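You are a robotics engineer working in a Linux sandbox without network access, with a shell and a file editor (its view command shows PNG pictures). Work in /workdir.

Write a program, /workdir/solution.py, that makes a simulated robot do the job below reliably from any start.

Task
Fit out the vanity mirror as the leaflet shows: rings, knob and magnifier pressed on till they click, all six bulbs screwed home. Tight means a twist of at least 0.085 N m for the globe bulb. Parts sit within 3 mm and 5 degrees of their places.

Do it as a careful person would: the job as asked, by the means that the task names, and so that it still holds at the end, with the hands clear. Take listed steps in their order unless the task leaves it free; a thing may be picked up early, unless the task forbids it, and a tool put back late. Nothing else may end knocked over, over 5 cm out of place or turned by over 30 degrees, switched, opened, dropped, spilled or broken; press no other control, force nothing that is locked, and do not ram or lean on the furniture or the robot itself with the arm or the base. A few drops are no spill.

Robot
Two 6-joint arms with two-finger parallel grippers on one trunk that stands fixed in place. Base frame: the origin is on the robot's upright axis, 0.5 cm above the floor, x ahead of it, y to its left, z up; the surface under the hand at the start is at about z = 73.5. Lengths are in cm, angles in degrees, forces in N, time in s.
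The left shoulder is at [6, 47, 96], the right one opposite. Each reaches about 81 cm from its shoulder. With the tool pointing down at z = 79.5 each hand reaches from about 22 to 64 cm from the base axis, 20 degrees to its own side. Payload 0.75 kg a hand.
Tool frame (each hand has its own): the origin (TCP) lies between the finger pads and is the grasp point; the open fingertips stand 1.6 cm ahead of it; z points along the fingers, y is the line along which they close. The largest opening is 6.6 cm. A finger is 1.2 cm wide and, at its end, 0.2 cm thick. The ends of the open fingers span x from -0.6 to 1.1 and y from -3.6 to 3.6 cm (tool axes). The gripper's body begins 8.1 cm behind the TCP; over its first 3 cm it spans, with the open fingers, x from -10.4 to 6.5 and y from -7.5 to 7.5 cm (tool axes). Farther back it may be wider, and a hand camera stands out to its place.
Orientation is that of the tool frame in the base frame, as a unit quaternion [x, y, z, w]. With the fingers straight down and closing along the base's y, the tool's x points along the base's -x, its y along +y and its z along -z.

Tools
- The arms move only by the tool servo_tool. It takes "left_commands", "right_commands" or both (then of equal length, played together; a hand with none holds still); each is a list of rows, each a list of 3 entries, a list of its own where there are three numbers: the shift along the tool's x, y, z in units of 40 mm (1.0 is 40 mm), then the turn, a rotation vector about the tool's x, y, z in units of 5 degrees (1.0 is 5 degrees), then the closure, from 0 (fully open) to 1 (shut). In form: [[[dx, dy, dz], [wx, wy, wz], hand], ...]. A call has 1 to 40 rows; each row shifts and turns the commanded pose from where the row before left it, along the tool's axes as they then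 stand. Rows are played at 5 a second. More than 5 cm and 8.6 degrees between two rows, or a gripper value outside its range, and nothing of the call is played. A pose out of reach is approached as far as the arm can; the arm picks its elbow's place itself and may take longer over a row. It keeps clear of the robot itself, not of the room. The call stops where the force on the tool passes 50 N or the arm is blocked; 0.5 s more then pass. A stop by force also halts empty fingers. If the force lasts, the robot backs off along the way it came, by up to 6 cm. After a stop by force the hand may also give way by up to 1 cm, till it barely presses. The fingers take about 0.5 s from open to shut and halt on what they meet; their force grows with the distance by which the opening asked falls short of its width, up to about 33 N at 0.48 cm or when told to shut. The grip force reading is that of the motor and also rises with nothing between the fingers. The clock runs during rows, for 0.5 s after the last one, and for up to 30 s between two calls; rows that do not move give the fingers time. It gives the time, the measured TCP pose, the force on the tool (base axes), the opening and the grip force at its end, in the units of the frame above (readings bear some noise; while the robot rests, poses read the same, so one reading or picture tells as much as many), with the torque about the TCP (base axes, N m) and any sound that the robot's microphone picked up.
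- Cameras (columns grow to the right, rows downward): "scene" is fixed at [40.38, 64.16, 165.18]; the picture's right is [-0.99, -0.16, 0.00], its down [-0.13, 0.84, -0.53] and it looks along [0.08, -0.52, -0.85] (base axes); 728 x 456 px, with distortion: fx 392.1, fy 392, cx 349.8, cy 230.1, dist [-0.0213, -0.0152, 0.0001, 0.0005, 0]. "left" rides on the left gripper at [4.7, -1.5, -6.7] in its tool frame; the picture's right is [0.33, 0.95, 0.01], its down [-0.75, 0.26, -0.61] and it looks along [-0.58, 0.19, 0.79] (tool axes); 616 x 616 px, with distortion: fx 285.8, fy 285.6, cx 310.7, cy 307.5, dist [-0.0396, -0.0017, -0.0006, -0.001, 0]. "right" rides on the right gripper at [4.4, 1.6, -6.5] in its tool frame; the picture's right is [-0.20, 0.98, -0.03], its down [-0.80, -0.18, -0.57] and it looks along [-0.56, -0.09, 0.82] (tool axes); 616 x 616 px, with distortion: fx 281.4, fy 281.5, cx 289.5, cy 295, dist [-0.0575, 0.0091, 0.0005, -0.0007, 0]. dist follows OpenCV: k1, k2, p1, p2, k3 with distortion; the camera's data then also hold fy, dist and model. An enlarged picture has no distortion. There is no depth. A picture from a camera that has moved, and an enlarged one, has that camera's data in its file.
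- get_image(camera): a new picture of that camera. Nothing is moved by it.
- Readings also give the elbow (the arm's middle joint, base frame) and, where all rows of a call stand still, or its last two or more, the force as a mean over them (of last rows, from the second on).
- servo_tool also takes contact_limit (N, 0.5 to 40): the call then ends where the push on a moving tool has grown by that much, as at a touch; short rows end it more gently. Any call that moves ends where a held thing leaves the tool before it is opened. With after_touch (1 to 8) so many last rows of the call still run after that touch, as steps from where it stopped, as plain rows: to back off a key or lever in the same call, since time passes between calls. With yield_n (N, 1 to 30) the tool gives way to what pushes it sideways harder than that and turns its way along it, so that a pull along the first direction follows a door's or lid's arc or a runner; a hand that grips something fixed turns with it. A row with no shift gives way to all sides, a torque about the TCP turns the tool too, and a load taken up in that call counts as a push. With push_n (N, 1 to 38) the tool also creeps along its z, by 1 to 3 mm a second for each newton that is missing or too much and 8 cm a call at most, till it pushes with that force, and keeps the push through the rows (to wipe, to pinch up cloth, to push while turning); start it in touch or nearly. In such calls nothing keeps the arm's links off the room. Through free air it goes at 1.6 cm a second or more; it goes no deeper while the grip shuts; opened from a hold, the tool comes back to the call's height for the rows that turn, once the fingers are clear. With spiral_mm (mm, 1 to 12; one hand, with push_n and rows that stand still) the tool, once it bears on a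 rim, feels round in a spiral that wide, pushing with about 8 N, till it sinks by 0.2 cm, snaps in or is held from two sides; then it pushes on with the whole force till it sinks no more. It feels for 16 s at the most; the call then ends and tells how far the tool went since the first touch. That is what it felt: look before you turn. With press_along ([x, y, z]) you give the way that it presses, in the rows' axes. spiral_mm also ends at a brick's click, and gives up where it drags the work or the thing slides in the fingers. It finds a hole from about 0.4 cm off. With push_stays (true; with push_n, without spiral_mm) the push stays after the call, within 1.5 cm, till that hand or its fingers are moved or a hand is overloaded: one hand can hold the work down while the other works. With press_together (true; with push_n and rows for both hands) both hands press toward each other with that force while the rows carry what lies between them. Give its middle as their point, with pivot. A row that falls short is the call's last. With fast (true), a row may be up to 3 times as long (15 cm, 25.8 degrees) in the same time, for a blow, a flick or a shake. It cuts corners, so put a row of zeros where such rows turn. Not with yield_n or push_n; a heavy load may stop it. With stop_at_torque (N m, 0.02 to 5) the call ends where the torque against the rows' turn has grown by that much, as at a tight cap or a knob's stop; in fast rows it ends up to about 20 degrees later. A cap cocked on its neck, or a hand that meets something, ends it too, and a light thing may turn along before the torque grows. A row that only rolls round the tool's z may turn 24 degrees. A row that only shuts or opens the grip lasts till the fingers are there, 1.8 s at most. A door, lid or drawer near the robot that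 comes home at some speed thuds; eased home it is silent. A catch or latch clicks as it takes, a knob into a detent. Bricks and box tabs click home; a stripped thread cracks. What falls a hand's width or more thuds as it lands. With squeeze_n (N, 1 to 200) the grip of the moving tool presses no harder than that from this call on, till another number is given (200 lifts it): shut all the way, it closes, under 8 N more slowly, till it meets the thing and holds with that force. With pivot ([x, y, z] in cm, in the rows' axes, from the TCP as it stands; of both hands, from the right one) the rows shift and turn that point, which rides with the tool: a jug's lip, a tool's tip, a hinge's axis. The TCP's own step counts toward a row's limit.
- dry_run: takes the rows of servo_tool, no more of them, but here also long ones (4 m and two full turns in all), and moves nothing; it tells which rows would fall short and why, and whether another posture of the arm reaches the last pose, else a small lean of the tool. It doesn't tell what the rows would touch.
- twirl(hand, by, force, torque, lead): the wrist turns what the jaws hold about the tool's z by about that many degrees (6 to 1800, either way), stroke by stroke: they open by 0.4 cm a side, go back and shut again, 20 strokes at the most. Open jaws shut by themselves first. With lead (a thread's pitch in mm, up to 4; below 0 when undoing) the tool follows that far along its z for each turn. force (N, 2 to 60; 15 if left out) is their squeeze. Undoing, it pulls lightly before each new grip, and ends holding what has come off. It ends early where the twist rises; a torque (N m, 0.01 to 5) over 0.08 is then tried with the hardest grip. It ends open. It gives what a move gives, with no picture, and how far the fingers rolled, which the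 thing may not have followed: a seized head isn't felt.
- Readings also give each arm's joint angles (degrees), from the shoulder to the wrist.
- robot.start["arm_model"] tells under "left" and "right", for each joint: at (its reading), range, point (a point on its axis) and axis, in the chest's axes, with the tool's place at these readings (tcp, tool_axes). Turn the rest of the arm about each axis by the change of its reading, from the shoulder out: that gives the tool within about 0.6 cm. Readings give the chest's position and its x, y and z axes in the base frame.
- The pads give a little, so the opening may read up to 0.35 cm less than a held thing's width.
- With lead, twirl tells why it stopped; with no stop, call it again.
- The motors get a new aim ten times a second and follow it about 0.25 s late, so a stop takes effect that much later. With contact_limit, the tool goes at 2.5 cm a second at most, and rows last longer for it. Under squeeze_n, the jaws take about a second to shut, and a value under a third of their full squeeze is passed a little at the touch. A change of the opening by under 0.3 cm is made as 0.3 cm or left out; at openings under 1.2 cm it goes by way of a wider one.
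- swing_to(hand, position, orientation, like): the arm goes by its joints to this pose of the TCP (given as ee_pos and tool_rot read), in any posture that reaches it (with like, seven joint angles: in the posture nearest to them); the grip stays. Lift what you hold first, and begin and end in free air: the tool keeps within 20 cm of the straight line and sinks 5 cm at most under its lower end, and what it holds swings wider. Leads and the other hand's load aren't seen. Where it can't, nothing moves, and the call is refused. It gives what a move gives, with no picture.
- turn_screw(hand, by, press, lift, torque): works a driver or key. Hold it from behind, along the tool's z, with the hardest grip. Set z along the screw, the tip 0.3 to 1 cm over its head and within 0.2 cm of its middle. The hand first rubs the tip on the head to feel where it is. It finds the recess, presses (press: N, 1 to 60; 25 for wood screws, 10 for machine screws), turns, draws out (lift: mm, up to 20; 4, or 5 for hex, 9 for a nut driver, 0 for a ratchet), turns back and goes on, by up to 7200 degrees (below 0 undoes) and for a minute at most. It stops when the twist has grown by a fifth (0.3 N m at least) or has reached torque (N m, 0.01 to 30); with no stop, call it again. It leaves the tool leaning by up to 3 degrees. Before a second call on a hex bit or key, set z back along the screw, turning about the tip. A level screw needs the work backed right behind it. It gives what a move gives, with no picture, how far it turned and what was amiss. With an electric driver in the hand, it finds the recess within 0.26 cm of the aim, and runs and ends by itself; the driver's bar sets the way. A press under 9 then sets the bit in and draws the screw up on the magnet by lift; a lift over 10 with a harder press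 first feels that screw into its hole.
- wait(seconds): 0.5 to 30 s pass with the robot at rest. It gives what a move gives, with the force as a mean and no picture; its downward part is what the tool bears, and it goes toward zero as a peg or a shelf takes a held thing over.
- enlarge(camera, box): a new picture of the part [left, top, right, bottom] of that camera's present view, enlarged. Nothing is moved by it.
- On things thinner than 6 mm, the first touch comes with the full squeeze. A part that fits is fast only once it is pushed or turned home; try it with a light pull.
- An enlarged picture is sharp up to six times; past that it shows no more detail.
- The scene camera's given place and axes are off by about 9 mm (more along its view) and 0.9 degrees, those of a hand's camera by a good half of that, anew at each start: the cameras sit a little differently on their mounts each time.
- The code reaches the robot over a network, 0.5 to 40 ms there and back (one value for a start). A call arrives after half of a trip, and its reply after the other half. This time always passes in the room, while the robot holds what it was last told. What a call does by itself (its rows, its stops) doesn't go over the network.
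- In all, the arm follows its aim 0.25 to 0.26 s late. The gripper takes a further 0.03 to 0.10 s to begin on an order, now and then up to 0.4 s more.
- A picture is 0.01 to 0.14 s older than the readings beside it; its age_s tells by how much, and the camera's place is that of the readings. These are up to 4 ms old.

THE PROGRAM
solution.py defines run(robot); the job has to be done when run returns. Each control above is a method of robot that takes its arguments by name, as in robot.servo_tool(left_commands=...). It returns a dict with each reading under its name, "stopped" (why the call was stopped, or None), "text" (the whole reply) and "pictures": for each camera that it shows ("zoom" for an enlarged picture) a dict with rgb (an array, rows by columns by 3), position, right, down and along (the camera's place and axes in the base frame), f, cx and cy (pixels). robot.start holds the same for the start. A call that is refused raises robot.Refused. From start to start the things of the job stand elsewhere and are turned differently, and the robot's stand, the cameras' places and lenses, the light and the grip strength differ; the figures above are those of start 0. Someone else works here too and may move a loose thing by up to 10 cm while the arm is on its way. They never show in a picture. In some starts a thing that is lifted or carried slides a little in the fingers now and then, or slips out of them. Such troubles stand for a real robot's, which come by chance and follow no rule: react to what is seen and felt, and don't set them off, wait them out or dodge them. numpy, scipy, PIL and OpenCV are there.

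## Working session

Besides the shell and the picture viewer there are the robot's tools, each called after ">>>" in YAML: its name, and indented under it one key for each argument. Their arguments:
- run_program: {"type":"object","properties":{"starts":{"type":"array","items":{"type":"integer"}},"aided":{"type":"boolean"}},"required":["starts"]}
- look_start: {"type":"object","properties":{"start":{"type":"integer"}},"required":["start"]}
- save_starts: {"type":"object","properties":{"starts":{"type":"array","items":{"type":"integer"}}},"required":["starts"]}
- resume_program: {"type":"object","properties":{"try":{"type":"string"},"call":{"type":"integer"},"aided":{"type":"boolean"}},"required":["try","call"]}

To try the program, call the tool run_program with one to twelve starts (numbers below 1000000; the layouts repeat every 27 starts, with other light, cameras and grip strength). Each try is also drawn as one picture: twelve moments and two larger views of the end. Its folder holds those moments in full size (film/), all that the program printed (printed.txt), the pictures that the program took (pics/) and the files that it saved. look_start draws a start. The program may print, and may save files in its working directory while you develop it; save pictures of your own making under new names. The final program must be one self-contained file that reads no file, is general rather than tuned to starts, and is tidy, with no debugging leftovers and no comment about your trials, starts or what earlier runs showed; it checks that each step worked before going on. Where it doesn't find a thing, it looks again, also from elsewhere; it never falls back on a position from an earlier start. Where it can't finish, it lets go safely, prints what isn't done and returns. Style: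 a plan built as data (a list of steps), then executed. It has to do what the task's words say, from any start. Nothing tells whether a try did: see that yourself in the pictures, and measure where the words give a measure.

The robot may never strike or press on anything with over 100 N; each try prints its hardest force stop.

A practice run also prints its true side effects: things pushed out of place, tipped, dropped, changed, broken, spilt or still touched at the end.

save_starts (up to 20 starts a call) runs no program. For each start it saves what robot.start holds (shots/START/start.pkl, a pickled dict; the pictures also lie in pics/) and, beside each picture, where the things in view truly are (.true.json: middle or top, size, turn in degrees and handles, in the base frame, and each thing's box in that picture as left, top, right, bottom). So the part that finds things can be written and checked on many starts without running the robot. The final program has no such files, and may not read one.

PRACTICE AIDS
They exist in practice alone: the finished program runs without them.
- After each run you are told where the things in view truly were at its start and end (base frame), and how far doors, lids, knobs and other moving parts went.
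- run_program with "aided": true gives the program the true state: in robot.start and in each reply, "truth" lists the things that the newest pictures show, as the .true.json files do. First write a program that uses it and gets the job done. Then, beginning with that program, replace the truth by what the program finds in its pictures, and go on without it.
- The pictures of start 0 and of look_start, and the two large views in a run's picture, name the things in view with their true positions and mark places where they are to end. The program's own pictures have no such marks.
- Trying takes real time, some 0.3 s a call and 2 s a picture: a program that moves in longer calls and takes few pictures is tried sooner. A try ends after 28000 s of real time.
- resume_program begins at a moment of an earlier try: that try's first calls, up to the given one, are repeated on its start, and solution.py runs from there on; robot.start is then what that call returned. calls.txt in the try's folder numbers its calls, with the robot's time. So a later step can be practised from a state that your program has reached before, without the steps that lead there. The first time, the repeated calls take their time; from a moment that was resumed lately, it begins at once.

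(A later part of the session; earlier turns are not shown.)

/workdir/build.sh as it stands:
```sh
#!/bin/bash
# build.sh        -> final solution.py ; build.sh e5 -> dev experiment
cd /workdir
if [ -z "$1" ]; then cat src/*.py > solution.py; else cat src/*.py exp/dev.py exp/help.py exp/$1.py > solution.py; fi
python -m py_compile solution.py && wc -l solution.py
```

>>> resume_program:
  try: "079_start721"
  call: 1051
  aided: true

```text
start 721: the program ran to its end; ended at 1822 s after 36 calls; force stops 0; side effects: none; picture: runs/088_start721/film.png
truly, at the start (base frame, cm): vanity mirror middle [47.6, 1.3, 76.6], turned -95.0 degrees; trim ring middle [40.3, -26.7, 75.2], turned 39.0 degrees; trim ring middle [50.6, -34.1, 75.2], turned -4.0 degrees; trim ring middle [53.1, -18.4, 75.2], turned -68.0 degrees; trim ring middle [35.1, -20.4, 75.2], turned 36.0 degrees; trim ring middle [41.3, -16.9, 75.2], turned -161.0 degrees; trim ring middle [57.6, -36.5, 75.2], turned 97.0 degrees; globe bulb middle [35.5, 23.1, 76.1], turned -158.0 degrees; globe bulb middle [36.0, 45.1, 76.1], turned -150.0 degrees; globe bulb middle [66.4, 12.0, 76.0], turned 175.0 degrees; globe bulb middle [62.2, 33.4, 76.0], turned 48.0 degrees; globe bulb middle [56.5, 42.0, 76.1], turned -91.0 degrees; globe bulb middle [66.3, 22.0, 76.0], turned -112.0 degrees; dimmer knob middle [70.7, -28.5, 75.4], turned -82.0 degrees; magnifying mirror middle [38.7, -39.2, 75.3], turned -58.0 degrees; bulb rack middle [49.0, 30.8, 75.6], turned -93.0 degrees
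truly, at the end (base frame, cm): vanity mirror middle [46.9, 1.3, 76.6], turned -97.0 degrees; trim ring middle [37.5, -9.2, 77.8], turned -85.0 degrees; trim ring middle [40.4, 13.8, 77.8], turned 152.0 degrees; trim ring middle [54.4, -11.3, 77.8], turned 155.0 degrees; globe bulb middle [48.8, 12.8, 80.4], turned -14.0 degrees; globe bulb middle [54.4, -11.3, 80.4], turned -151.0 degrees; globe bulb middle [40.4, 13.8, 80.4], turned -15.0 degrees; dimmer knob middle [36.5, -1.4, 78.0], turned -99.0 degrees; magnifying mirror middle [37.4, 6.0, 77.9], turned 166.0 degrees; bulb rack middle [49.0, 30.8, 75.6], turned -93.0 degrees
mirror [46.9, 1.3, 76.6] -97.0
trim ring [(-11.6, -8.0, 1.2, 0), (-11.6, 0.5, 1.2, 0), (-11.6, 9.1, 1.2, 0), (11.6, -8.1, 1.2, 0), (11.6, 0.4, 1.2, 0), (11.6, 9.0, 1.2, 0)]
globe bulb [(-11.6, -8.0, 3.8, 0), (-11.6, 0.5, 3.8, 0), (-11.6, 9.1, 3.8, 0), (11.6, -8.1, 3.8, 0), (11.6, 0.4, 3.8, 0), (11.6, 9.0, 3.8, 0)]
dimmer knob [(3.9, -10.0, 1.4, 0)]
magnifying mirror [(-3.5, -10.0, 1.3, 0)]
{'trim ring', 'magnifying mirror', 'dimmer knob', 'bulb rack', 'vanity mirror', 'globe bulb', 'leaflet'}
```

>>> resume_program:
  try: "079_start724"
  call: 1103
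  aided: true

```text
start 724: the program ran to its end; ended at 1989 s after 36 calls; force stops 0; side effects: none; picture: runs/089_start724/film.png
truly, at the start (base frame, cm): vanity mirror middle [43.3, -4.1, 75.7], turned -179.0 degrees; trim ring middle [48.5, -21.4, 74.3], turned 25.0 degrees; trim ring middle [35.5, -44.3, 74.3], turned -169.0 degrees; trim ring middle [66.1, -16.2, 74.3], turned -170.0 degrees; trim ring middle [58.5, -39.7, 74.3], turned 5.0 degrees; trim ring middle [43.6, -31.4, 74.3], turned -151.0 degrees; trim ring middle [32.1, -32.4, 74.3], turned 69.0 degrees; globe bulb middle [63.9, 34.3, 75.2], turned 40.0 degrees; globe bulb middle [64.2, 23.1, 75.2], turned 24.0 degrees; globe bulb middle [50.5, 36.4, 75.2], turned -62.0 degrees; globe bulb middle [36.7, 35.4, 75.2], turned 130.0 degrees; globe bulb middle [64.1, -5.3, 75.2], turned -162.0 degrees; globe bulb middle [62.9, 10.4, 75.2], turned 73.0 degrees; dimmer knob middle [39.5, -24.8, 74.5], turned 47.0 degrees; magnifying mirror middle [54.9, -29.5, 74.4], turned -165.0 degrees; bulb rack middle [46.0, 24.2, 74.7], turned -89.0 degrees
truly, at the end (base frame, cm): vanity mirror middle [42.9, -4.6, 75.7], turned 172.0 degrees; trim ring middle [32.5, 4.9, 76.9], turned 108.0 degrees; trim ring middle [53.2, -15.1, 76.9], turned 32.0 degrees; globe bulb middle [53.2, -15.1, 79.5], turned -172.0 degrees; globe bulb middle [32.5, 4.9, 79.5], turned -31.0 degrees; dimmer knob middle [40.3, 5.8, 77.1], turned -68.0 degrees; magnifying mirror middle [47.7, 4.8, 77.0], turned 142.0 degrees; bulb rack middle [46.0, 24.2, 74.7], turned -89.0 degrees; folded pink t-shirt middle [46.7, 85.7, 76.6], turned -88.0 degrees
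mirror [42.9, -4.6, 75.7] 172.0
trim ring [(-11.7, 0.5, 1.2, 0), (-11.7, 9.0, 1.2, 0), (-11.6, -8.1, 1.2, 0), (11.5, 0.5, 1.2, 0), (11.5, 9.1, 1.2, 0), (11.6, -8.0, 1.2, 0)]
globe bulb [(-11.7, 0.5, 3.8, 0), (-11.7, 9.0, 3.8, 0), (-11.6, -8.1, 3.8, 0), (11.5, 0.5, 3.8, 0), (11.5, 9.1, 3.8, 0), (11.6, -8.0, 3.8, 0)]
dimmer knob [(4.0, -9.9, 1.4, 0)]
magnifying mirror [(-3.4, -10.0, 1.3, 0)]
{'bulb rack', 'vanity mirror', 'trim ring', 'dimmer knob', 'globe bulb', 'leaflet', 'folded pink t-shirt', 'magnifying mirror'}
```

```bash
cd /workdir && ./build.sh && md5sum solution.py bak/solution_ctx14b.py
```

```text
2251 solution.py
691c207a7c7ae6f7ff9d60b1877b0398  solution.py
691c207a7c7ae6f7ff9d60b1877b0398  bak/solution_ctx14b.py
```

```bash
cd /workdir; uptime; ps aux --sort=-%cpu | head -4 | cut -c1-160; free -m | head -2
```

```text
 10:55:19 up 1 day,  3:48,  0 users,  load average: 0.23, 0.07, 0.02
USER       PID %CPU %MEM    VSZ   RSS TTY      STAT START   TIME COMMAND
root         1  0.8  0.3  67900 14960 ?        S<Ll Jan04  13:41 /process_api --firecracker-init --addr 0.0.0.0:2024 --max-ws-buffer-size 32768 --block-local-co
root     21230  0.1  0.0      0     0 ?        I    10:08   0:05 [kdamond.0]
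               total        used        free      shared  buff/cache   available
Mem:            3984         404        3522          13         333        3580
```

>>> run_program:
  starts: [725,726,727,728,729,730,731,732,733,734,735,736]
  aided: false

```text
start 725: the program ran to its end; ended at 2518 s after 1382 calls; force stops 0; side effects: none; picture: runs/090_start725/film.png
truly, at the start (base frame, cm): vanity mirror middle [48.3, 4.7, 75.7], turned -179.0 degrees; trim ring middle [65.6, -25.0, 74.2], turned 138.0 degrees; trim ring middle [50.1, -40.7, 74.2], turned -125.0 degrees; trim ring middle [52.1, -19.8, 74.2], turned 132.0 degrees; trim ring middle [43.5, -22.6, 74.2], turned -7.0 degrees; trim ring middle [71.0, -18.8, 74.2], turned 18.0 degrees; trim ring middle [60.6, -33.0, 74.2], turned 46.0 degrees; globe bulb middle [62.5, 25.8, 75.2], turned 55.0 degrees; globe bulb middle [45.0, 36.3, 76.5], turned 35.0 degrees; globe bulb middle [31.8, 31.7, 75.2], turned -97.0 degrees; globe bulb middle [44.5, 25.7, 77.3], turned 160.0 degrees; globe bulb middle [35.9, 37.9, 75.2], turned 149.0 degrees; globe bulb middle [62.7, 35.0, 75.1], turned 32.0 degrees; dimmer knob middle [46.2, -32.4, 74.4], turned -95.0 degrees; magnifying mirror middle [57.8, -25.4, 74.3], turned -33.0 degrees; bulb rack middle [44.8, 29.2, 74.6], turned -94.0 degrees
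truly, at the end (base frame, cm): vanity mirror middle [47.6, 3.8, 75.7], turned 177.0 degrees; trim ring middle [36.0, 3.9, 76.8], turned 179.0 degrees; trim ring middle [59.1, 2.7, 76.8], turned -66.0 degrees; trim ring middle [59.5, 11.2, 76.8], turned -118.0 degrees; trim ring middle [58.7, -5.7, 76.8], turned -144.0 degrees; trim ring middle [36.4, 12.3, 76.8], turned 28.0 degrees; globe bulb middle [58.7, -5.7, 79.5], turned 85.0 degrees; globe bulb middle [36.0, 3.9, 79.5], turned 104.0 degrees; globe bulb middle [59.1, 2.7, 79.5], turned -80.0 degrees; globe bulb middle [36.4, 12.3, 79.5], turned -18.0 degrees; globe bulb middle [59.5, 11.2, 79.5], turned 26.0 degrees; dimmer knob middle [44.0, 14.0, 77.1], turned -117.0 degrees; magnifying mirror middle [51.5, 13.6, 76.9], turned -36.0 degrees; bulb rack middle [44.8, 29.2, 74.6], turned -94.0 degrees
Setback: the ring sits badly in the fingers
The mirror is fitted out.

start 726: the program ran to its end; ended at 1763 s after 998 calls; force stops 0; side effects: none; picture: runs/090_start726/film.png
truly, at the start (base frame, cm): vanity mirror middle [45.7, -4.5, 76.8], turned -96.0 degrees; trim ring middle [62.1, -15.8, 75.3], turned -175.0 degrees; trim ring middle [50.8, -32.0, 75.3], turned -121.0 degrees; trim ring middle [43.2, -34.9, 75.3], turned 148.0 degrees; trim ring middle [36.5, -23.8, 75.3], turned -150.0 degrees; trim ring middle [55.0, -41.1, 75.3], turned 70.0 degrees; trim ring middle [35.4, -41.8, 75.3], turned -162.0 degrees; globe bulb middle [33.4, 22.2, 76.3], turned -53.0 degrees; globe bulb middle [62.6, 17.9, 76.3], turned 129.0 degrees; globe bulb middle [44.7, 36.8, 76.3], turned 103.0 degrees; globe bulb middle [37.1, 35.4, 76.3], turned -45.0 degrees; globe bulb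 middle [41.2, 13.9, 76.3], turned 103.0 degrees; globe bulb middle [60.0, 34.9, 76.3], turned 116.0 degrees; dimmer knob middle [41.6, -25.5, 75.5], turned -128.0 degrees; magnifying mirror middle [60.9, -24.4, 75.4], turned 109.0 degrees; bulb rack middle [48.0, 22.1, 75.7], turned -96.0 degrees
truly, at the end (base frame, cm): vanity mirror middle [45.2, -4.6, 76.8], turned -97.0 degrees; trim ring middle [52.8, -17.1, 77.9], turned 139.0 degrees; trim ring middle [47.1, 6.9, 77.9], turned 161.0 degrees; trim ring middle [35.9, -15.1, 77.9], turned 162.0 degrees; trim ring middle [44.3, -16.1, 77.9], turned -167.0 degrees; trim ring middle [38.7, 7.9, 77.9], turned -36.0 degrees; trim ring middle [55.5, 5.9, 77.9], turned 108.0 degrees; globe bulb middle [55.5, 5.9, 80.5], turned 0.0 degrees; globe bulb middle [47.1, 6.9, 80.5], turned -15.0 degrees; globe bulb middle [44.3, -16.1, 80.5], turned 44.0 degrees; globe bulb middle [35.9, -15.1, 80.5], turned 41.0 degrees; globe bulb middle [38.7, 7.9, 80.5], turned -16.0 degrees; globe bulb middle [52.8, -17.1, 80.5], turned -150.0 degrees; dimmer knob middle [34.8, -7.3, 78.1], turned -84.0 degrees; magnifying mirror middle [35.7, 0.1, 78.0], turned -132.0 degrees; bulb rack middle [48.0, 22.1, 75.7], turned -96.0 degrees
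The mirror is fitted out.

start 727: the program ran to its end; ended at 1741 s after 991 calls; force stops 0; side effects: none; picture: runs/090_start727/film.png
truly, at the start (base frame, cm): vanity mirror middle [40.4, -5.3, 75.5], turned -96.0 degrees; trim ring middle [28.5, -30.4, 74.1], turned -8.0 degrees; trim ring middle [44.3, -31.1, 74.1], turned -152.0 degrees; trim ring middle [67.8, -24.5, 74.1], turned 77.0 degrees; trim ring middle [52.9, -34.0, 74.1], turned 2.0 degrees; trim ring middle [48.5, -38.6, 74.1], turned 32.0 degrees; trim ring middle [56.1, -25.2, 74.1], turned -147.0 degrees; globe bulb middle [30.4, 21.9, 75.1], turned -148.0 degrees; globe bulb middle [46.2, 28.3, 77.2], turned -1.0 degrees; globe bulb middle [73.0, 31.3, 75.0], turned -53.0 degrees; globe bulb middle [62.6, 13.6, 75.0], turned -45.0 degrees; globe bulb middle [42.8, 39.7, 75.1], turned 76.0 degrees; globe bulb middle [50.9, 14.6, 75.1], turned -117.0 degrees; dimmer knob middle [34.2, -48.3, 74.3], turned -93.0 degrees; magnifying mirror middle [55.7, -41.7, 74.2], turned 21.0 degrees; bulb rack middle [46.6, 24.8, 74.5], turned -83.0 degrees
truly, at the end (base frame, cm): vanity mirror middle [39.5, -5.1, 75.5], turned -95.0 degrees; trim ring middle [49.4, 5.8, 76.7], turned -144.0 degrees; trim ring middle [47.6, -17.4, 76.7], turned -165.0 degrees; trim ring middle [32.5, 7.1, 76.7], turned 47.0 degrees; trim ring middle [30.6, -16.0, 76.7], turned -148.0 degrees; trim ring middle [39.1, -16.7, 76.7], turned -10.0 degrees; trim ring middle [40.9, 6.4, 76.7], turned 95.0 degrees; globe bulb middle [47.6, -17.4, 79.3], turned -133.0 degrees; globe bulb middle [30.6, -16.0, 79.3], turned 77.0 degrees; globe bulb middle [40.9, 6.4, 79.3], turned -58.0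 degrees; globe bulb middle [32.5, 7.1, 79.3], turned -16.0 degrees; globe bulb middle [39.1, -16.7, 79.3], turned 47.0 degrees; globe bulb middle [49.4, 5.8, 79.3], turned 2.0 degrees; dimmer knob middle [29.2, -8.3, 76.9], turned -152.0 degrees; magnifying mirror middle [29.8, -0.8, 76.8], turned 157.0 degrees; bulb rack middle [46.6, 24.8, 74.5], turned -83.0 degrees
Setback: the ring is no longer where it was
The mirror is fitted out.

start 728: the program ran to its end; ended at 1657 s after 970 calls; force stops 0; side effects: none; picture: runs/090_start728/film.png
truly, at the start (base frame, cm): vanity mirror middle [40.9, -5.1, 75.7], turned -100.0 degrees; trim ring middle [47.6, -48.1, 74.2], turned -49.0 degrees; trim ring middle [42.1, -40.9, 74.2], turned -41.0 degrees; trim ring middle [48.1, -34.4, 74.2], turned 124.0 degrees; trim ring middle [39.0, -30.5, 74.2], turned -153.0 degrees; trim ring middle [60.3, -41.4, 74.2], turned -171.0 degrees; trim ring middle [57.8, -16.3, 74.2], turned 44.0 degrees; globe bulb middle [58.2, 13.1, 75.2], turned -166.0 degrees; globe bulb middle [65.5, 20.5, 75.1], turned 150.0 degrees; globe bulb middle [60.6, -3.8, 75.1], turned -33.0 degrees; globe bulb middle [28.4, 22.4, 75.2], turned -6.0 degrees; globe bulb middle [57.6, 22.4, 75.1], turned -179.0 degrees; globe bulb middle [30.3, 30.2, 75.2], turned -131.0 degrees; dimmer knob middle [34.4, -39.9, 74.4], turned -167.0 degrees; magnifying mirror middle [39.1, -54.8, 74.3], turned 60.0 degrees; bulb rack middle [42.6, 19.5, 74.6], turned -92.0 degrees
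truly, at the end (base frame, cm): vanity mirror middle [40.2, -5.6, 75.7], turned -100.0 degrees; trim ring middle [51.1, 4.3, 76.8], turned -137.0 degrees; trim ring middle [38.8, -17.1, 76.8], turned 6.0 degrees; trim ring middle [30.4, -15.6, 76.8], turned -116.0 degrees; trim ring middle [47.1, -18.5, 76.8], turned -97.0 degrees; trim ring middle [42.7, 5.8, 76.8], turned -91.0 degrees; trim ring middle [34.3, 7.2, 76.8], turned 58.0 degrees; globe bulb middle [30.4, -15.6, 79.5], turned -29.0 degrees; globe bulb middle [34.3, 7.2, 79.5], turned -31.0 degrees; globe bulb middle [47.1, -18.5, 79.5], turned -137.0 degrees; globe bulb middle [42.7, 5.8, 79.5], turned -14.0 degrees; globe bulb middle [38.8, -17.1, 79.5], turned 29.0 degrees; globe bulb middle [51.1, 4.3, 79.5], turned 15.0 degrees; dimmer knob middle [29.7, -7.8, 77.1], turned 89.0 degrees; magnifying mirror middle [31.0, -0.4, 76.9], turned 75.0 degrees; bulb rack middle [42.6, 19.5, 74.6], turned -92.0 degrees
The mirror is fitted out.

start 729: the program ran to its end; ended at 2087 s after 1183 calls; force stops 0; side effects: none; picture: runs/090_start729/film.png
truly, at the start (base frame, cm): vanity mirror middle [52.8, 6.6, 75.6], turned -102.0 degrees; trim ring middle [57.7, -17.9, 74.1], turned -90.0 degrees; trim ring middle [45.6, -36.5, 74.1], turned -11.0 degrees; trim ring middle [43.1, -25.7, 74.1], turned 157.0 degrees; trim ring middle [53.0, -21.4, 74.1], turned -124.0 degrees; trim ring middle [39.3, -32.5, 74.1], turned -60.0 degrees; trim ring middle [55.7, -27.3, 74.1], turned -63.0 degrees; globe bulb middle [72.7, 27.7, 75.0], turned 75.0 degrees; globe bulb middle [53.7, 43.7, 75.1], turned 165.0 degrees; globe bulb middle [64.1, 41.3, 75.7], turned -164.0 degrees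; globe bulb middle [70.7, 37.6, 75.1], turned 17.0 degrees; globe bulb middle [46.2, 48.8, 75.0], turned 26.0 degrees; globe bulb middle [43.3, 36.7, 75.0], turned 135.0 degrees; dimmer knob middle [55.4, -37.0, 74.3], turned 28.0 degrees; magnifying mirror middle [63.7, -22.7, 74.2], turned 172.0 degrees; bulb rack middle [56.0, 32.2, 74.5], turned 86.0 degrees
truly, at the end (base frame, cm): vanity mirror middle [52.0, 6.1, 75.6], turned -107.0 degrees; trim ring middle [49.1, -5.1, 76.7], turned -62.0 degrees; trim ring middle [63.9, 14.6, 76.7], turned -135.0 degrees; trim ring middle [57.2, -7.6, 76.7], turned 26.0 degrees; trim ring middle [55.8, 17.1, 76.7], turned 66.0 degrees; trim ring middle [40.9, -2.7, 76.7], turned -66.0 degrees; trim ring middle [47.7, 19.6, 76.7], turned 97.0 degrees; globe bulb middle [47.7, 19.6, 79.3], turned -30.0 degrees; globe bulb middle [57.2, -7.6, 79.3], turned 145.0 degrees; globe bulb middle [63.9, 14.6, 79.3], turned 30.0 degrees; globe bulb middle [55.8, 17.1, 79.3], turned -15.0 degrees; globe bulb middle [49.1, -5.1, 79.3], turned 88.0 degrees; globe bulb middle [40.9, -2.7, 79.3], turned 106.0 degrees; dimmer knob middle [41.2, 5.2, 76.9], turned -139.0 degrees; magnifying mirror middle [43.4, 12.4, 76.8], turned 137.0 degrees; bulb rack middle [56.0, 32.2, 74.5], turned 86.0 degrees
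The mirror is fitted out.

start 730: the program ran to its end; ended at 2065 s after 1135 calls; force stops 0; side effects: none; picture: runs/090_start730/film.png
truly, at the start (base frame, cm): 
truly, at the end (base frame, cm): 
The mirror is fitted out.

start 731: the program ran to its end; ended at 1918 s after 1106 calls; force stops 0; side effects: none; picture: runs/090_start731/film.png
truly, at the start (base frame, cm): vanity mirror middle [44.5, 5.1, 75.4], turned -96.0 degrees; trim ring middle [33.6, -28.3, 74.0], turned 1.0 degrees; trim ring middle [52.9, -20.6, 74.0], turned 144.0 degrees; trim ring middle [41.6, -22.2, 74.0], turned -48.0 degrees; trim ring middle [31.2, -23.0, 74.0], turned -98.0 degrees; trim ring middle [39.9, -32.8, 74.0], turned 118.0 degrees; trim ring middle [69.0, -24.3, 74.0], turned 109.0 degrees; globe bulb middle [30.8, 29.9, 74.8], turned 146.0 degrees; globe bulb middle [61.5, 49.0, 74.9], turned -34.0 degrees; globe bulb middle [38.5, 47.7, 74.8], turned -25.0 degrees; globe bulb middle [54.2, 23.7, 75.4], turned 11.0 degrees; globe bulb middle [62.7, 35.6, 74.9], turned 134.0 degrees; globe bulb middle [45.4, 25.3, 75.6], turned 152.0 degrees; dimmer knob middle [32.6, -12.9, 74.2], turned 141.0 degrees; magnifying mirror middle [53.6, -36.4, 74.1], turned 36.0 degrees; bulb rack middle [45.6, 33.9, 74.4], turned -95.0 degrees
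truly, at the end (base frame, cm): vanity mirror middle [44.0, 5.2, 75.4], turned -96.0 degrees; trim ring middle [45.7, 16.7, 76.6], turned 130.0 degrees; trim ring middle [51.8, -7.3, 76.6], turned -175.0 degrees; trim ring middle [34.9, -5.5, 76.6], turned 178.0 degrees; trim ring middle [54.2, 15.8, 76.6], turned 64.0 degrees; trim ring middle [43.4, -6.4, 76.6], turned 76.0 degrees; trim ring middle [37.3, 17.5, 76.6], turned 129.0 degrees; globe bulb middle [34.9, -5.5, 79.2], turned 106.0 degrees; globe bulb middle [51.8, -7.3, 79.2], turned 60.0 degrees; globe bulb middle [43.4, -6.4, 79.2], turned 88.0 degrees; globe bulb middle [37.3, 17.5, 79.2], turned -16.0 degrees; globe bulb middle [54.2, 15.8, 79.2], turned -16.0 degrees; globe bulb middle [45.7, 16.7, 79.2], turned 110.0 degrees; dimmer knob middle [33.7, 2.2, 76.8], turned -21.0 degrees; magnifying mirror middle [34.4, 9.7, 76.7], turned -134.0 degrees; bulb rack middle [45.6, 33.9, 74.4], turned -95.0 degrees
Setback: the ring sits badly in the fingers
The mirror is fitted out.

start 732: the program ran to its end; ended at 2050 s after 1165 calls; force stops 0; side effects: none; picture: runs/090_start732/film.png
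truly, at the start (base frame, cm): vanity mirror middle [48.3, -8.1, 76.1], turned -97.0 degrees; trim ring middle [40.7, -26.0, 74.6], turned 63.0 degrees; trim ring middle [32.6, -28.9, 74.6], turned -176.0 degrees; trim ring middle [56.5, -27.7, 74.6], turned -94.0 degrees; trim ring middle [39.5, -46.1, 74.6], turned -30.0 degrees; trim ring middle [66.0, -24.1, 74.6], turned -138.0 degrees; trim ring middle [63.3, -34.0, 74.6], turned -143.0 degrees; globe bulb middle [68.6, 9.1, 75.6], turned 170.0 degrees; globe bulb middle [75.8, 21.4, 75.6], turned -152.0 degrees; globe bulb middle [46.1, 36.5, 75.6], turned -74.0 degrees; globe bulb middle [34.4, 23.1, 75.6], turned 66.0 degrees; globe bulb middle [40.9, 11.8, 75.6], turned -101.0 degrees; globe bulb middle [63.3, 14.2, 75.5], turned 165.0 degrees; dimmer knob middle [58.9, -36.0, 74.8], turned -62.0 degrees; magnifying mirror middle [56.3, -43.2, 74.7], turned -129.0 degrees; bulb rack middle [52.1, 20.9, 75.0], turned -94.0 degrees
truly, at the end (base frame, cm): vanity mirror middle [46.7, -7.4, 76.1], turned -96.0 degrees; trim ring middle [54.5, -19.9, 77.2], turned -133.0 degrees; trim ring middle [48.3, 4.1, 77.2], turned 81.0 degrees; trim ring middle [37.6, -18.2, 77.2], turned -3.0 degrees; trim ring middle [56.8, 3.2, 77.2], turned 165.0 degrees; trim ring middle [39.9, 4.9, 77.2], turned -47.0 degrees; trim ring middle [46.0, -19.0, 77.2], turned -67.0 degrees; globe bulb middle [56.8, 3.2, 79.8], turned 69.0 degrees; globe bulb middle [54.5, -19.9, 79.8], turned -148.0 degrees; globe bulb middle [37.6, -18.2, 79.8], turned 49.0 degrees; globe bulb middle [46.0, -19.0, 79.8], turned -162.0 degrees; globe bulb middle [48.3, 4.1, 79.8], turned 0.0 degrees; globe bulb middle [39.9, 4.9, 79.8], turned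 -17.0 degrees; dimmer knob middle [36.3, -10.4, 77.4], turned 77.0 degrees; magnifying mirror middle [37.1, -2.9, 77.3], turned -67.0 degrees; bulb rack middle [52.1, 20.9, 75.0], turned -94.0 degrees
Setback: the knob is no longer where it was
Setback: the left arm cannot reach that far
The mirror is fitted out.

start 733: the program ran to its end; ended at 1684 s after 952 calls; force stops 0; side effects: none; picture: runs/090_start733/film.png
truly, at the start (base frame, cm): vanity mirror middle [47.1, 2.8, 76.2], turned -87.0 degrees; trim ring middle [46.9, -30.6, 74.7], turned 22.0 degrees; trim ring middle [57.2, -27.4, 74.7], turned 124.0 degrees; trim ring middle [52.7, -38.5, 74.7], turned 117.0 degrees; trim ring middle [65.6, -32.5, 74.7], turned 66.0 degrees; trim ring middle [36.5, -38.5, 74.7], turned 114.0 degrees; trim ring middle [30.8, -14.4, 74.7], turned -14.0 degrees; globe bulb middle [61.2, 22.2, 75.7], turned 89.0 degrees; globe bulb middle [51.3, 22.6, 75.7], turned 85.0 degrees; globe bulb middle [64.7, 31.6, 75.7], turned -30.0 degrees; globe bulb middle [44.5, 40.0, 75.6], turned -161.0 degrees; globe bulb middle [66.3, 9.7, 75.7], turned -8.0 degrees; globe bulb middle [30.3, 30.2, 75.7], turned -170.0 degrees; dimmer knob middle [33.4, -21.8, 75.0], turned 163.0 degrees; magnifying mirror middle [46.9, -20.4, 74.8], turned -26.0 degrees; bulb rack middle [45.7, 30.8, 75.1], turned 93.0 degrees
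truly, at the end (base frame, cm): vanity mirror middle [46.3, 3.1, 76.2], turned -87.0 degrees; trim ring middle [47.4, -8.4, 77.4], turned -130.0 degrees; trim ring middle [46.2, 14.7, 77.4], turned 155.0 degrees; trim ring middle [38.9, -8.9, 77.4], turned -6.0 degrees; trim ring middle [37.7, 14.3, 77.4], turned 141.0 degrees; trim ring middle [55.9, -8.0, 77.4], turned -36.0 degrees; trim ring middle [54.6, 15.2, 77.4], turned -12.0 degrees; globe bulb middle [37.7, 14.3, 80.0], turned -2.0 degrees; globe bulb middle [55.9, -8.0, 80.0], turned -180.0 degrees; globe bulb middle [54.6, 15.2, 80.0], turned -13.0 degrees; globe bulb middle [38.9, -8.9, 80.0], turned 76.0 degrees; globe bulb middle [47.4, -8.4, 80.0], turned 31.0 degrees; globe bulb middle [46.2, 14.7, 80.0], turned -26.0 degrees; dimmer knob middle [36.5, -1.4, 77.6], turned -30.0 degrees; magnifying mirror middle [36.1, 6.1, 77.5], turned 4.0 degrees; bulb rack middle [45.7, 30.8, 75.1], turned 93.0 degrees
The mirror is fitted out.

start 734: the program ran to its end; ended at 1913 s after 1065 calls; force stops 0; side effects: none; picture: runs/090_start734/film.png
truly, at the start (base frame, cm): vanity mirror middle [43.3, 13.4, 77.0], turned 5.0 degrees; trim ring middle [56.1, -9.0, 75.5], turned 125.0 degrees; trim ring middle [49.4, -20.0, 75.5], turned -72.0 degrees; trim ring middle [43.6, -22.4, 75.5], turned 108.0 degrees; trim ring middle [39.5, -15.9, 75.5], turned -101.0 degrees; trim ring middle [56.8, -17.2, 75.5], turned 20.0 degrees; trim ring middle [62.6, -28.1, 75.5], turned 81.0 degrees; globe bulb middle [27.7, 36.7, 76.5], turned -155.0 degrees; globe bulb middle [28.9, 53.4, 76.5], turned 122.0 degrees; globe bulb middle [64.0, 37.4, 76.5], turned -146.0 degrees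; globe bulb middle [37.3, 30.8, 76.4], turned -103.0 degrees; globe bulb middle [44.9, 53.7, 76.5], turned -49.0 degrees; globe bulb middle [64.8, 31.6, 76.4], turned 168.0 degrees; dimmer knob middle [46.6, -28.7, 75.7], turned -113.0 degrees; magnifying mirror middle [40.8, -4.6, 75.6], turned -50.0 degrees; bulb rack middle [42.6, 39.6, 75.9], turned -89.0 degrees
truly, at the end (base frame, cm): vanity mirror middle [42.4, 14.0, 77.0], turned 3.0 degrees; trim ring middle [30.4, 22.4, 78.1], turned 94.0 degrees; trim ring middle [53.5, 23.6, 78.1], turned 46.0 degrees; trim ring middle [54.0, 15.1, 78.1], turned -58.0 degrees; trim ring middle [54.4, 6.6, 78.1], turned 27.0 degrees; trim ring middle [31.2, 5.4, 78.1], turned 29.0 degrees; trim ring middle [30.8, 13.9, 78.1], turned 136.0 degrees; globe bulb middle [30.8, 13.9, 80.8], turned -2.0 degrees; globe bulb middle [54.4, 6.6, 80.8], turned 119.0 degrees; globe bulb middle [54.0, 15.1, 80.8], turned -15.0 degrees; globe bulb middle [30.4, 22.4, 80.8], turned 15.0 degrees; globe bulb middle [31.2, 5.4, 80.8], turned 104.0 degrees; globe bulb middle [53.5, 23.6, 80.8], turned 14.0 degrees; dimmer knob middle [46.9, 4.2, 78.4], turned 53.0 degrees; magnifying mirror middle [39.4, 3.9, 78.2], turned 97.0 degrees; bulb rack middle [42.6, 39.6, 75.9], turned -89.0 degrees
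The mirror is fitted out.

start 735: the program ran to its end; ended at 1575 s after 906 calls; force stops 0; side effects: none; picture: runs/090_start735/film.png
truly, at the start (base frame, cm): vanity mirror middle [44.7, 4.1, 76.5], turned -84.0 degrees; trim ring middle [65.9, -8.2, 75.1], turned -158.0 degrees; trim ring middle [47.5, -33.4, 75.1], turned 174.0 degrees; trim ring middle [58.5, -17.8, 75.1], turned 6.0 degrees; trim ring middle [49.3, -17.5, 75.1], turned -103.0 degrees; trim ring middle [57.3, -26.7, 75.1], turned 111.0 degrees; trim ring middle [38.9, -19.8, 75.1], turned 80.0 degrees; globe bulb middle [47.4, 44.7, 75.9], turned 31.0 degrees; globe bulb middle [62.5, 28.9, 76.0], turned -161.0 degrees; globe bulb middle [28.0, 38.7, 76.0], turned 155.0 degrees; globe bulb middle [41.2, 42.9, 75.9], turned -90.0 degrees; globe bulb middle [25.6, 15.1, 76.0], turned -53.0 degrees; globe bulb middle [54.6, 45.8, 76.0], turned 80.0 degrees; dimmer knob middle [32.0, -27.7, 75.3], turned -109.0 degrees; magnifying mirror middle [35.1, -33.1, 75.2], turned -46.0 degrees; bulb rack middle [41.3, 31.1, 75.5], turned -83.0 degrees
truly, at the end (base frame, cm): vanity mirror middle [44.1, 4.2, 76.5], turned -84.0 degrees; trim ring middle [54.3, -6.4, 77.7], turned -100.0 degrees; trim ring middle [43.3, 15.7, 77.7], turned -20.0 degrees; trim ring middle [34.9, 14.8, 77.7], turned 66.0 degrees; trim ring middle [37.4, -8.2, 77.7], turned 149.0 degrees; trim ring middle [51.8, 16.7, 77.7], turned 126.0 degrees; trim ring middle [45.8, -7.3, 77.7], turned -27.0 degrees; globe bulb middle [51.8, 16.7, 80.3], turned -15.0 degrees; globe bulb middle [45.8, -7.3, 80.3], turned 54.0 degrees; globe bulb middle [54.3, -6.4, 80.3], turned 57.0 degrees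; globe bulb middle [43.3, 15.7, 80.3], turned -31.0 degrees; globe bulb middle [34.9, 14.8, 80.3], turned -14.0 degrees; globe bulb middle [37.4, -8.2, 80.3], turned 89.0 degrees; dimmer knob middle [34.6, -0.9, 77.9], turned -124.0 degrees; magnifying mirror middle [33.8, 6.6, 77.8], turned 78.0 degrees; bulb rack middle [41.3, 31.1, 75.5], turned -83.0 degrees
The mirror is fitted out.

start 736: the program ran to its end; ended at 1901 s after 1053 calls; force stops 0; side effects: none; picture: runs/090_start736/film.png
truly, at the start (base frame, cm): 
truly, at the end (base frame, cm): 
The mirror is fitted out.
```

```bash
cd /workdir && md5sum solution.py bak/solution_ctx14b.py && wc -l solution.py && cat tmp/ends.py && cat tmp/spot.py && cat tmp/last2.py && cat tmp/checker.py && ls -d */ && ls tries 2>/dev/null | tail -30
```

```text
691c207a7c7ae6f7ff9d60b1877b0398  solution.py
691c207a7c7ae6f7ff9d60b1877b0398  bak/solution_ctx14b.py
2251 solution.py
import sys,glob
from PIL import Image,ImageDraw
R=sys.argv[1:]; W,H=600,450
out=Image.new('RGB',(3*W,H*((len(R)+2)//3)))
for k,r in enumerate(R):
    im=Image.open(sorted(glob.glob(f'/workdir/runs/{r}/film/*'))[-1]).convert('RGB').crop((200,110,460,305)).resize((W,H),Image.LANCZOS)
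    ImageDraw.Draw(im).text((5,5),r,fill='red'); out.paste(im,(k%3*W,k//3*H))
out.save('/workdir/tmp/ends.png')
# spot.py RUN:x,y,z ... : the latest hand picture that has this point well in its upper middle
import sys,glob,json,numpy as np
sys.path.insert(0,'/workdir/tmp')
from montage import montage
files=[];labels=[]
for a in sys.argv[1:]:
    r,p=a.split(':'); p=np.array([float(v) for v in p.split(',')])
    for f in sorted(glob.glob(f'/workdir/runs/{r}/pics/*.png'),key=lambda f:-int(f.split('/')[-1].split('_')[0])):
        c=json.load(open(f[:-3]+'json')); d=p-c['position']; z=d@c['along']; u,v=d@c['right']/z,d@c['down']/z
        if z>3 and abs(u)<0.8 and -0.9<v<-0.38: files.append(f); labels.append(r+' '+f.split('/')[-1]); break
montage(files,'/workdir/tmp/last.png',3,0.8,labels)
# last wide picture of the mirror: the one taken from the lookout before the last bulb is screwed, and the very last
import sys,glob,json
sys.path.insert(0,'/workdir/tmp')
from montage import montage
files=[];labels=[]
for r in sys.argv[1:]:
    p=sorted(glob.glob(f'/workdir/runs/{r}/pics/*.png'),key=lambda f:int(f.split('/')[-1].split('_')[0]))[-7:]
    f=max(p,key=lambda f:json.load(open(f[:-3]+'json'))['position'][2])
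    files.append(f);labels.append(r+' '+f.split('/')[-1])
montage(files,'/workdir/tmp/last.png',3,0.9,labels)
"""Fits out the vanity mirror: knob and magnifier, six trim rings, six bulbs.

Lengths are in cm, angles in degrees, forces in N. The hand cameras follow the mirror's edges to learn how
far each arm truly is from its readings, and every part is measured in the fingers before it is put on.
"""
import contextlib
import copy
import functools
import itertools
import math
from dataclasses import dataclass, replace

import cv2
import numpy as np
from scipy.spatial.transform import Rotation

# ---------------------------------------------------------------- geometry

SIDE = {"left": -1.0, "right": 1.0}
UPPER_ARM, ELBOW_OFFSET, FOREARM, HAND = 30.585, 11.227, 30.0, 19.97
TOOL_AXES = np.array([[0.0, 0.0, 1.0], [0.0, 1.0, 0.0], [-1.0, 0.0, 0.0]])
X, Y, Z = np.eye(3)


class Trouble(Exception):
    """A step did not work as planned."""


def norm(v):
    return float(np.linalg.norm(v))


def unit(v):
    return np.asarray(v, float) / max(norm(v), 1e-9)


def units(vectors):
    return vectors / (np.linalg.norm(vectors, axis=-1, keepdims=True) + 1e-9)


def flat(v):
    return np.array([v[0], v[1], 0.0])


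def heading(v):
    return math.degrees(math.atan2(v[1], v[0]))


def ramp(values, low, high):
    return np.clip((values - low) / (high - low), 0.0, 1.0)


def leading(flags):
    """How many of these flags are true before the first that isn't."""
    return int(np.argmin(np.r_[flags, False]))


def combinations(*ranges):
    return [values.ravel().astype(float) for values in np.meshgrid(*ranges, indexing="ij")]


def angle_between(a, b):
    return math.degrees(math.acos(np.clip(unit(a) @ unit(b), -1.0, 1.0)))


def turn(vector):
    """Rotation matrix of a rotation vector in degrees."""
    return cv2.Rodrigues(np.radians(np.asarray(vector, float)))[0]


def spin(axis, angles):
    """Rotation matrices about one axis, for an angle or an array of them."""
    cross, angles = np.cross(np.eye(3), axis), np.radians(angles)[..., None, None]
    return np.eye(3) + np.sin(angles) * cross + (1.0 - np.cos(angles)) * (cross @ cross)


def turn_of(matrix):
    return Rotation.from_matrix(matrix).as_rotvec(degrees=True)


def turn_between(a, b):
    return turn(unit(np.cross(a, b)) * angle_between(a, b))


@dataclass
class Pose:
    """A rotation and a position, or equally shaped arrays of them."""
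    R: np.ndarray
    p: np.ndarray

    def __matmul__(self, other):
        return Pose(self.R @ other.R, (self.R @ other.p[..., None])[..., 0] + self.p)

    def __call__(self, points):
        points = np.asarray(points, float)
        return points @ self.R.swapaxes(-1, -2) + (self.p if points.ndim == 1 else self.p[..., None, :])

    def __getitem__(self, index):
        return Pose(self.R[index], self.p[index])

    def inverse(self):
        return Pose(self.R.T, -self.R.T @ self.p)

    def shifted(self, by):
        return Pose(self.R, self.p + by)

    def nudged(self, step):
        """Shifted by step[:3] and turned about its own origin by step[3:]."""
        return Pose(turn(step[3:]) @ self.R, self.p + step[:3])

    def step_to(self, other):
        return np.r_[other.p - self.p, turn_of(other.R @ self.R.T)]


def upright(position, yaw=0.0):
    rotation = spin(Z, yaw)
    return Pose(rotation, position + np.zeros(rotation.shape[:-1]))


def shoulder(hand):
    return np.array([6.0, -47.0 * SIDE[hand], 96.0])


def links(hand, q):
    """Tool pose, and a point on and the direction of each joint's axis."""
    s, root = SIDE[hand], shoulder(hand)
    waist = turn(Z * s * q[0])
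    elbow = root + waist @ turn(Y * (q[1] + ELBOW_OFFSET)) @ (Z * UPPER_ARM)
    forearm = waist @ turn(Y * (q[1] + q[2] - 90.0))
    wrist = elbow + forearm[:, 0] * FOREARM
    rolled = forearm @ turn(X * s * q[3])
    flange = rolled @ turn(Y * q[4]) @ turn(X * s * q[5])
    points = np.array([root, root, elbow, wrist, wrist, wrist])
    axes = np.array([s * Z, waist[:, 1], waist[:, 1], s * forearm[:, 0], rolled[:, 1], s * flange[:, 0]])
    return Pose(flange @ TOOL_AXES, wrist + flange[:, 0] * HAND), points, axes


def forward(hand, q):
    return links(hand, q)[0]


def jacobian(hand, q):
    """Tool shift and turn for one degree of each joint."""
    tool, points, axes = links(hand, q)
    return np.c_[np.radians(np.cross(axes, tool.p - points)), axes].T


def inverse(hand, tool):
    """Joint angles of tool poses, with the wrist bent the positive way; NaN where out of reach."""
    s = SIDE[hand]
    wrist = tool.p - tool.R[..., 2] * HAND - shoulder(hand)
    span = np.linalg.norm(wrist, axis=-1)
    span = np.where((span > 12.0) & (span < UPPER_ARM + FOREARM - 0.02), span, np.nan)
    waist, rise = np.arctan2(wrist[..., 1], wrist[..., 0]), np.arcsin(wrist[..., 2] / span)
    upper = np.arccos((UPPER_ARM ** 2 + span ** 2 - FOREARM ** 2) / (2 * UPPER_ARM * span))
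    fore = np.arccos((FOREARM ** 2 + span ** 2 - UPPER_ARM ** 2) / (2 * FOREARM * span))
    lift, pitch = np.pi / 2 - rise - upper - np.radians(ELBOW_OFFSET), fore - rise
    rest = spin(Y, -np.degrees(pitch)) @ spin(Z, -np.degrees(waist)) @ tool.R @ TOOL_AXES.T
    bend = np.arccos(np.clip(rest[..., 0, 0], -1.0, 1.0))
    roll, twist = np.arctan2(rest[..., 1, 0], -rest[..., 2, 0]), np.arctan2(rest[..., 0, 1], rest[..., 0, 2])
    return np.degrees(np.stack([s * waist, lift, pitch + np.pi / 2 - lift, s * roll, bend, s * twist], -1))


def leaning(position, toward, lean, roll=0.0):
    """A tool pose that points down and by `lean` toward the heading `toward`. With no roll about its z
    the fingers close level and the camera is on the under side."""
    rotation = spin(Z, toward) @ spin(Y, 90.0 - lean) @ TOOL_AXES @ spin(Z, roll)
    return Pose(rotation, position + np.zeros(rotation.shape[:-1]))


def outward(hand, position):
    return heading(np.asarray(position) - shoulder(hand))


def radius(hand, position):
    return norm(flat(np.asarray(position) - shoulder(hand)))


def run(robot):
    seen={}
    for hand in SIDE:
        for q in ([30,-15,120,0,77,0],[60,-15,120,0,77,0],[62,35,54,0,91,0],*[[w,42,52,0,b,0] for w in (50,31) for b in (60,40)],[40,35,54,0,91,0],[0,2,103,0,75,0]):
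            t=forward(hand,np.array(q,float))
            robot.swing_to(hand=hand,position=list(t.p),like=list(np.insert(np.array(q,float),2,0.0)),orientation=list(Rotation.from_matrix(t.R).as_quat()))
            for x in robot.get_image(camera=hand).get('truth') or []: seen[(x['name'],round(x['centre'][0]/1.0),round(x['centre'][1]/1.0))]=x
    m=[x for x in seen.values() if x['name']=='vanity mirror'][0]; M=upright(np.array(m['centre']),m['yaw']).inverse()
    print('mirror',m['centre'],m['yaw'])
    for name in('trim ring','globe bulb','dimmer knob','magnifying mirror'):
        print(name,sorted((*M(x['centre']).round(1).tolist(),x.get('tilt')) for x in seen.values() if x['name']==name))
    print({x['name'] for x in seen.values()})
__pycache__/
bak/
exp/
pics/
runs/
shots/
src/
start0/
tmp/
```

```bash
cd /workdir && python tmp/ends.py 090_start730 090_start736 090_start725 && ls runs | tail -20 && for r in 090_start730 090_start736 090_start725; do tail -2 runs/$r/calls.txt; tail -3 runs/$r/printed.txt; done
```

```text
082_start717
083_start713
084_start718
085_start718
086_start713
087_start720
088_start721
089_start724
090_start725
090_start726
090_start727
090_start728
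090_start729
090_start730
090_start731
090_start732
090_start733
090_start734
090_start735
090_start736
1134 2063.8 s servo_tool
1135 2064.9 s servo_tool
The mirror is fitted out.
1052 1899.9 s servo_tool
1053 1901.0 s servo_tool
The mirror is fitted out.
1381 2516.4 s servo_tool
1382 2517.5 s servo_tool
Setback: the ring sits badly in the fingers
The mirror is fitted out.
```

View /workdir/tmp/ends.png

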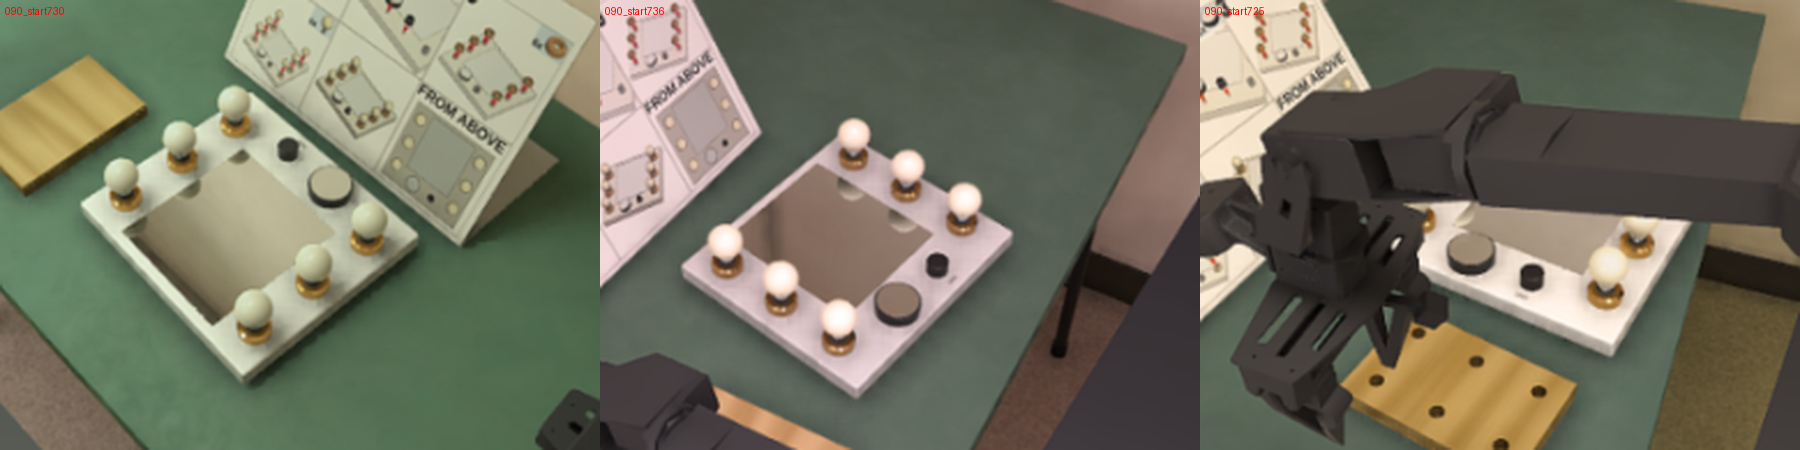

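```bash
cd /workdir && cp tmp/checker.py solution.py
```

```text
(no output)
```

>>> resume_program:
  try: "090_start725"
  call: 1382
  aided: true

```text
start 725: the program ran to its end; ended at 2544 s after 36 calls; force stops 0; side effects: none; picture: runs/091_start725/film.png
truly, at the start (base frame, cm): vanity mirror middle [48.3, 4.7, 75.7], turned -179.0 degrees; trim ring middle [65.6, -25.0, 74.2], turned 138.0 degrees; trim ring middle [50.1, -40.7, 74.2], turned -125.0 degrees; trim ring middle [52.1, -19.8, 74.2], turned 132.0 degrees; trim ring middle [43.5, -22.6, 74.2], turned -7.0 degrees; trim ring middle [71.0, -18.8, 74.2], turned 18.0 degrees; trim ring middle [60.6, -33.0, 74.2], turned 46.0 degrees; globe bulb middle [62.5, 25.8, 75.2], turned 55.0 degrees; globe bulb middle [45.0, 36.3, 76.5], turned 35.0 degrees; globe bulb middle [31.8, 31.7, 75.2], turned -97.0 degrees; globe bulb middle [44.5, 25.7, 77.3], turned 160.0 degrees; globe bulb middle [35.9, 37.9, 75.2], turned 149.0 degrees; globe bulb middle [62.7, 35.0, 75.1], turned 32.0 degrees; dimmer knob middle [46.2, -32.4, 74.4], turned -95.0 degrees; magnifying mirror middle [57.8, -25.4, 74.3], turned -33.0 degrees; bulb rack middle [44.8, 29.2, 74.6], turned -94.0 degrees
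truly, at the end (base frame, cm): vanity mirror middle [47.6, 3.8, 75.7], turned 177.0 degrees; trim ring middle [36.0, 3.9, 76.8], turned 179.0 degrees; trim ring middle [59.5, 11.2, 76.8], turned -118.0 degrees; trim ring middle [36.4, 12.3, 76.8], turned 28.0 degrees; globe bulb middle [36.0, 3.9, 79.5], turned 104.0 degrees; globe bulb middle [36.4, 12.3, 79.5], turned -18.0 degrees; dimmer knob middle [44.0, 14.0, 77.1], turned -117.0 degrees; magnifying mirror middle [51.5, 13.6, 76.9], turned -36.0 degrees; bulb rack middle [44.8, 29.2, 74.6], turned -94.0 degrees
mirror [47.6, 3.8, 75.7] 177.0
trim ring [(-11.6, 8.9, 1.1, 0), (-11.5, -8.0, 1.1, 0), (-11.5, 0.5, 1.1, 0), (11.5, 9.0, 1.1, 0), (11.6, -7.9, 1.1, 0), (11.6, 0.5, 1.1, 0)]
globe bulb [(-11.6, 8.9, 3.8, 0), (-11.5, -8.0, 3.8, 0), (-11.5, 0.5, 3.8, 0), (11.5, 9.0, 3.8, 0), (11.6, -7.9, 3.8, 0), (11.6, 0.5, 3.8, 0)]
dimmer knob [(4.1, -10.0, 1.4, 0)]
magnifying mirror [(-3.4, -10.0, 1.2, 0)]
{'bulb rack', 'vanity mirror', 'dimmer knob', 'leaflet', 'globe bulb', 'trim ring', 'magnifying mirror'}
```

```bash
cd /workdir && md5sum solution.py tmp/checker.py bak/solution_ctx14b.py && ls runs | tail -4
```

```text
c19b297f9b5ce746f315ff8d9ce2a547  solution.py
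c19b297f9b5ce746f315ff8d9ce2a547  tmp/checker.py
691c207a7c7ae6f7ff9d60b1877b0398  bak/solution_ctx14b.py
090_start734
090_start735
090_start736
091_start725
```

>>> resume_program:
  try: "090_start730"
  call: 1135
  aided: true

```text
start 730: the program ran to its end; ended at 2091 s after 36 calls; force stops 0; side effects: none; picture: runs/092_start730/film.png
truly, at the start (base frame, cm): 
truly, at the end (base frame, cm): 
mirror [52.6, 2.5, 76.7] 86.0
trim ring [(-11.7, 0.4, 1.2, 0), (-11.6, -8.0, 1.2, 0), (-11.6, 8.9, 1.2, 0), (11.5, 9.1, 1.2, 0), (11.6, -7.9, 1.2, 0), (11.6, 0.6, 1.2, 0)]
globe bulb [(-11.7, 0.4, 3.8, 0), (-11.6, -8.0, 3.8, 0), (-11.6, 8.9, 3.8, 0), (11.5, 9.1, 3.8, 0), (11.6, -7.9, 3.8, 0), (11.6, 0.6, 3.8, 0)]
dimmer knob [(4.0, -9.9, 1.4, 0)]
magnifying mirror [(-3.5, -10.0, 1.3, 0)]
{'globe bulb', 'leaflet', 'vanity mirror', 'magnifying mirror', 'trim ring', 'dimmer knob'}
```

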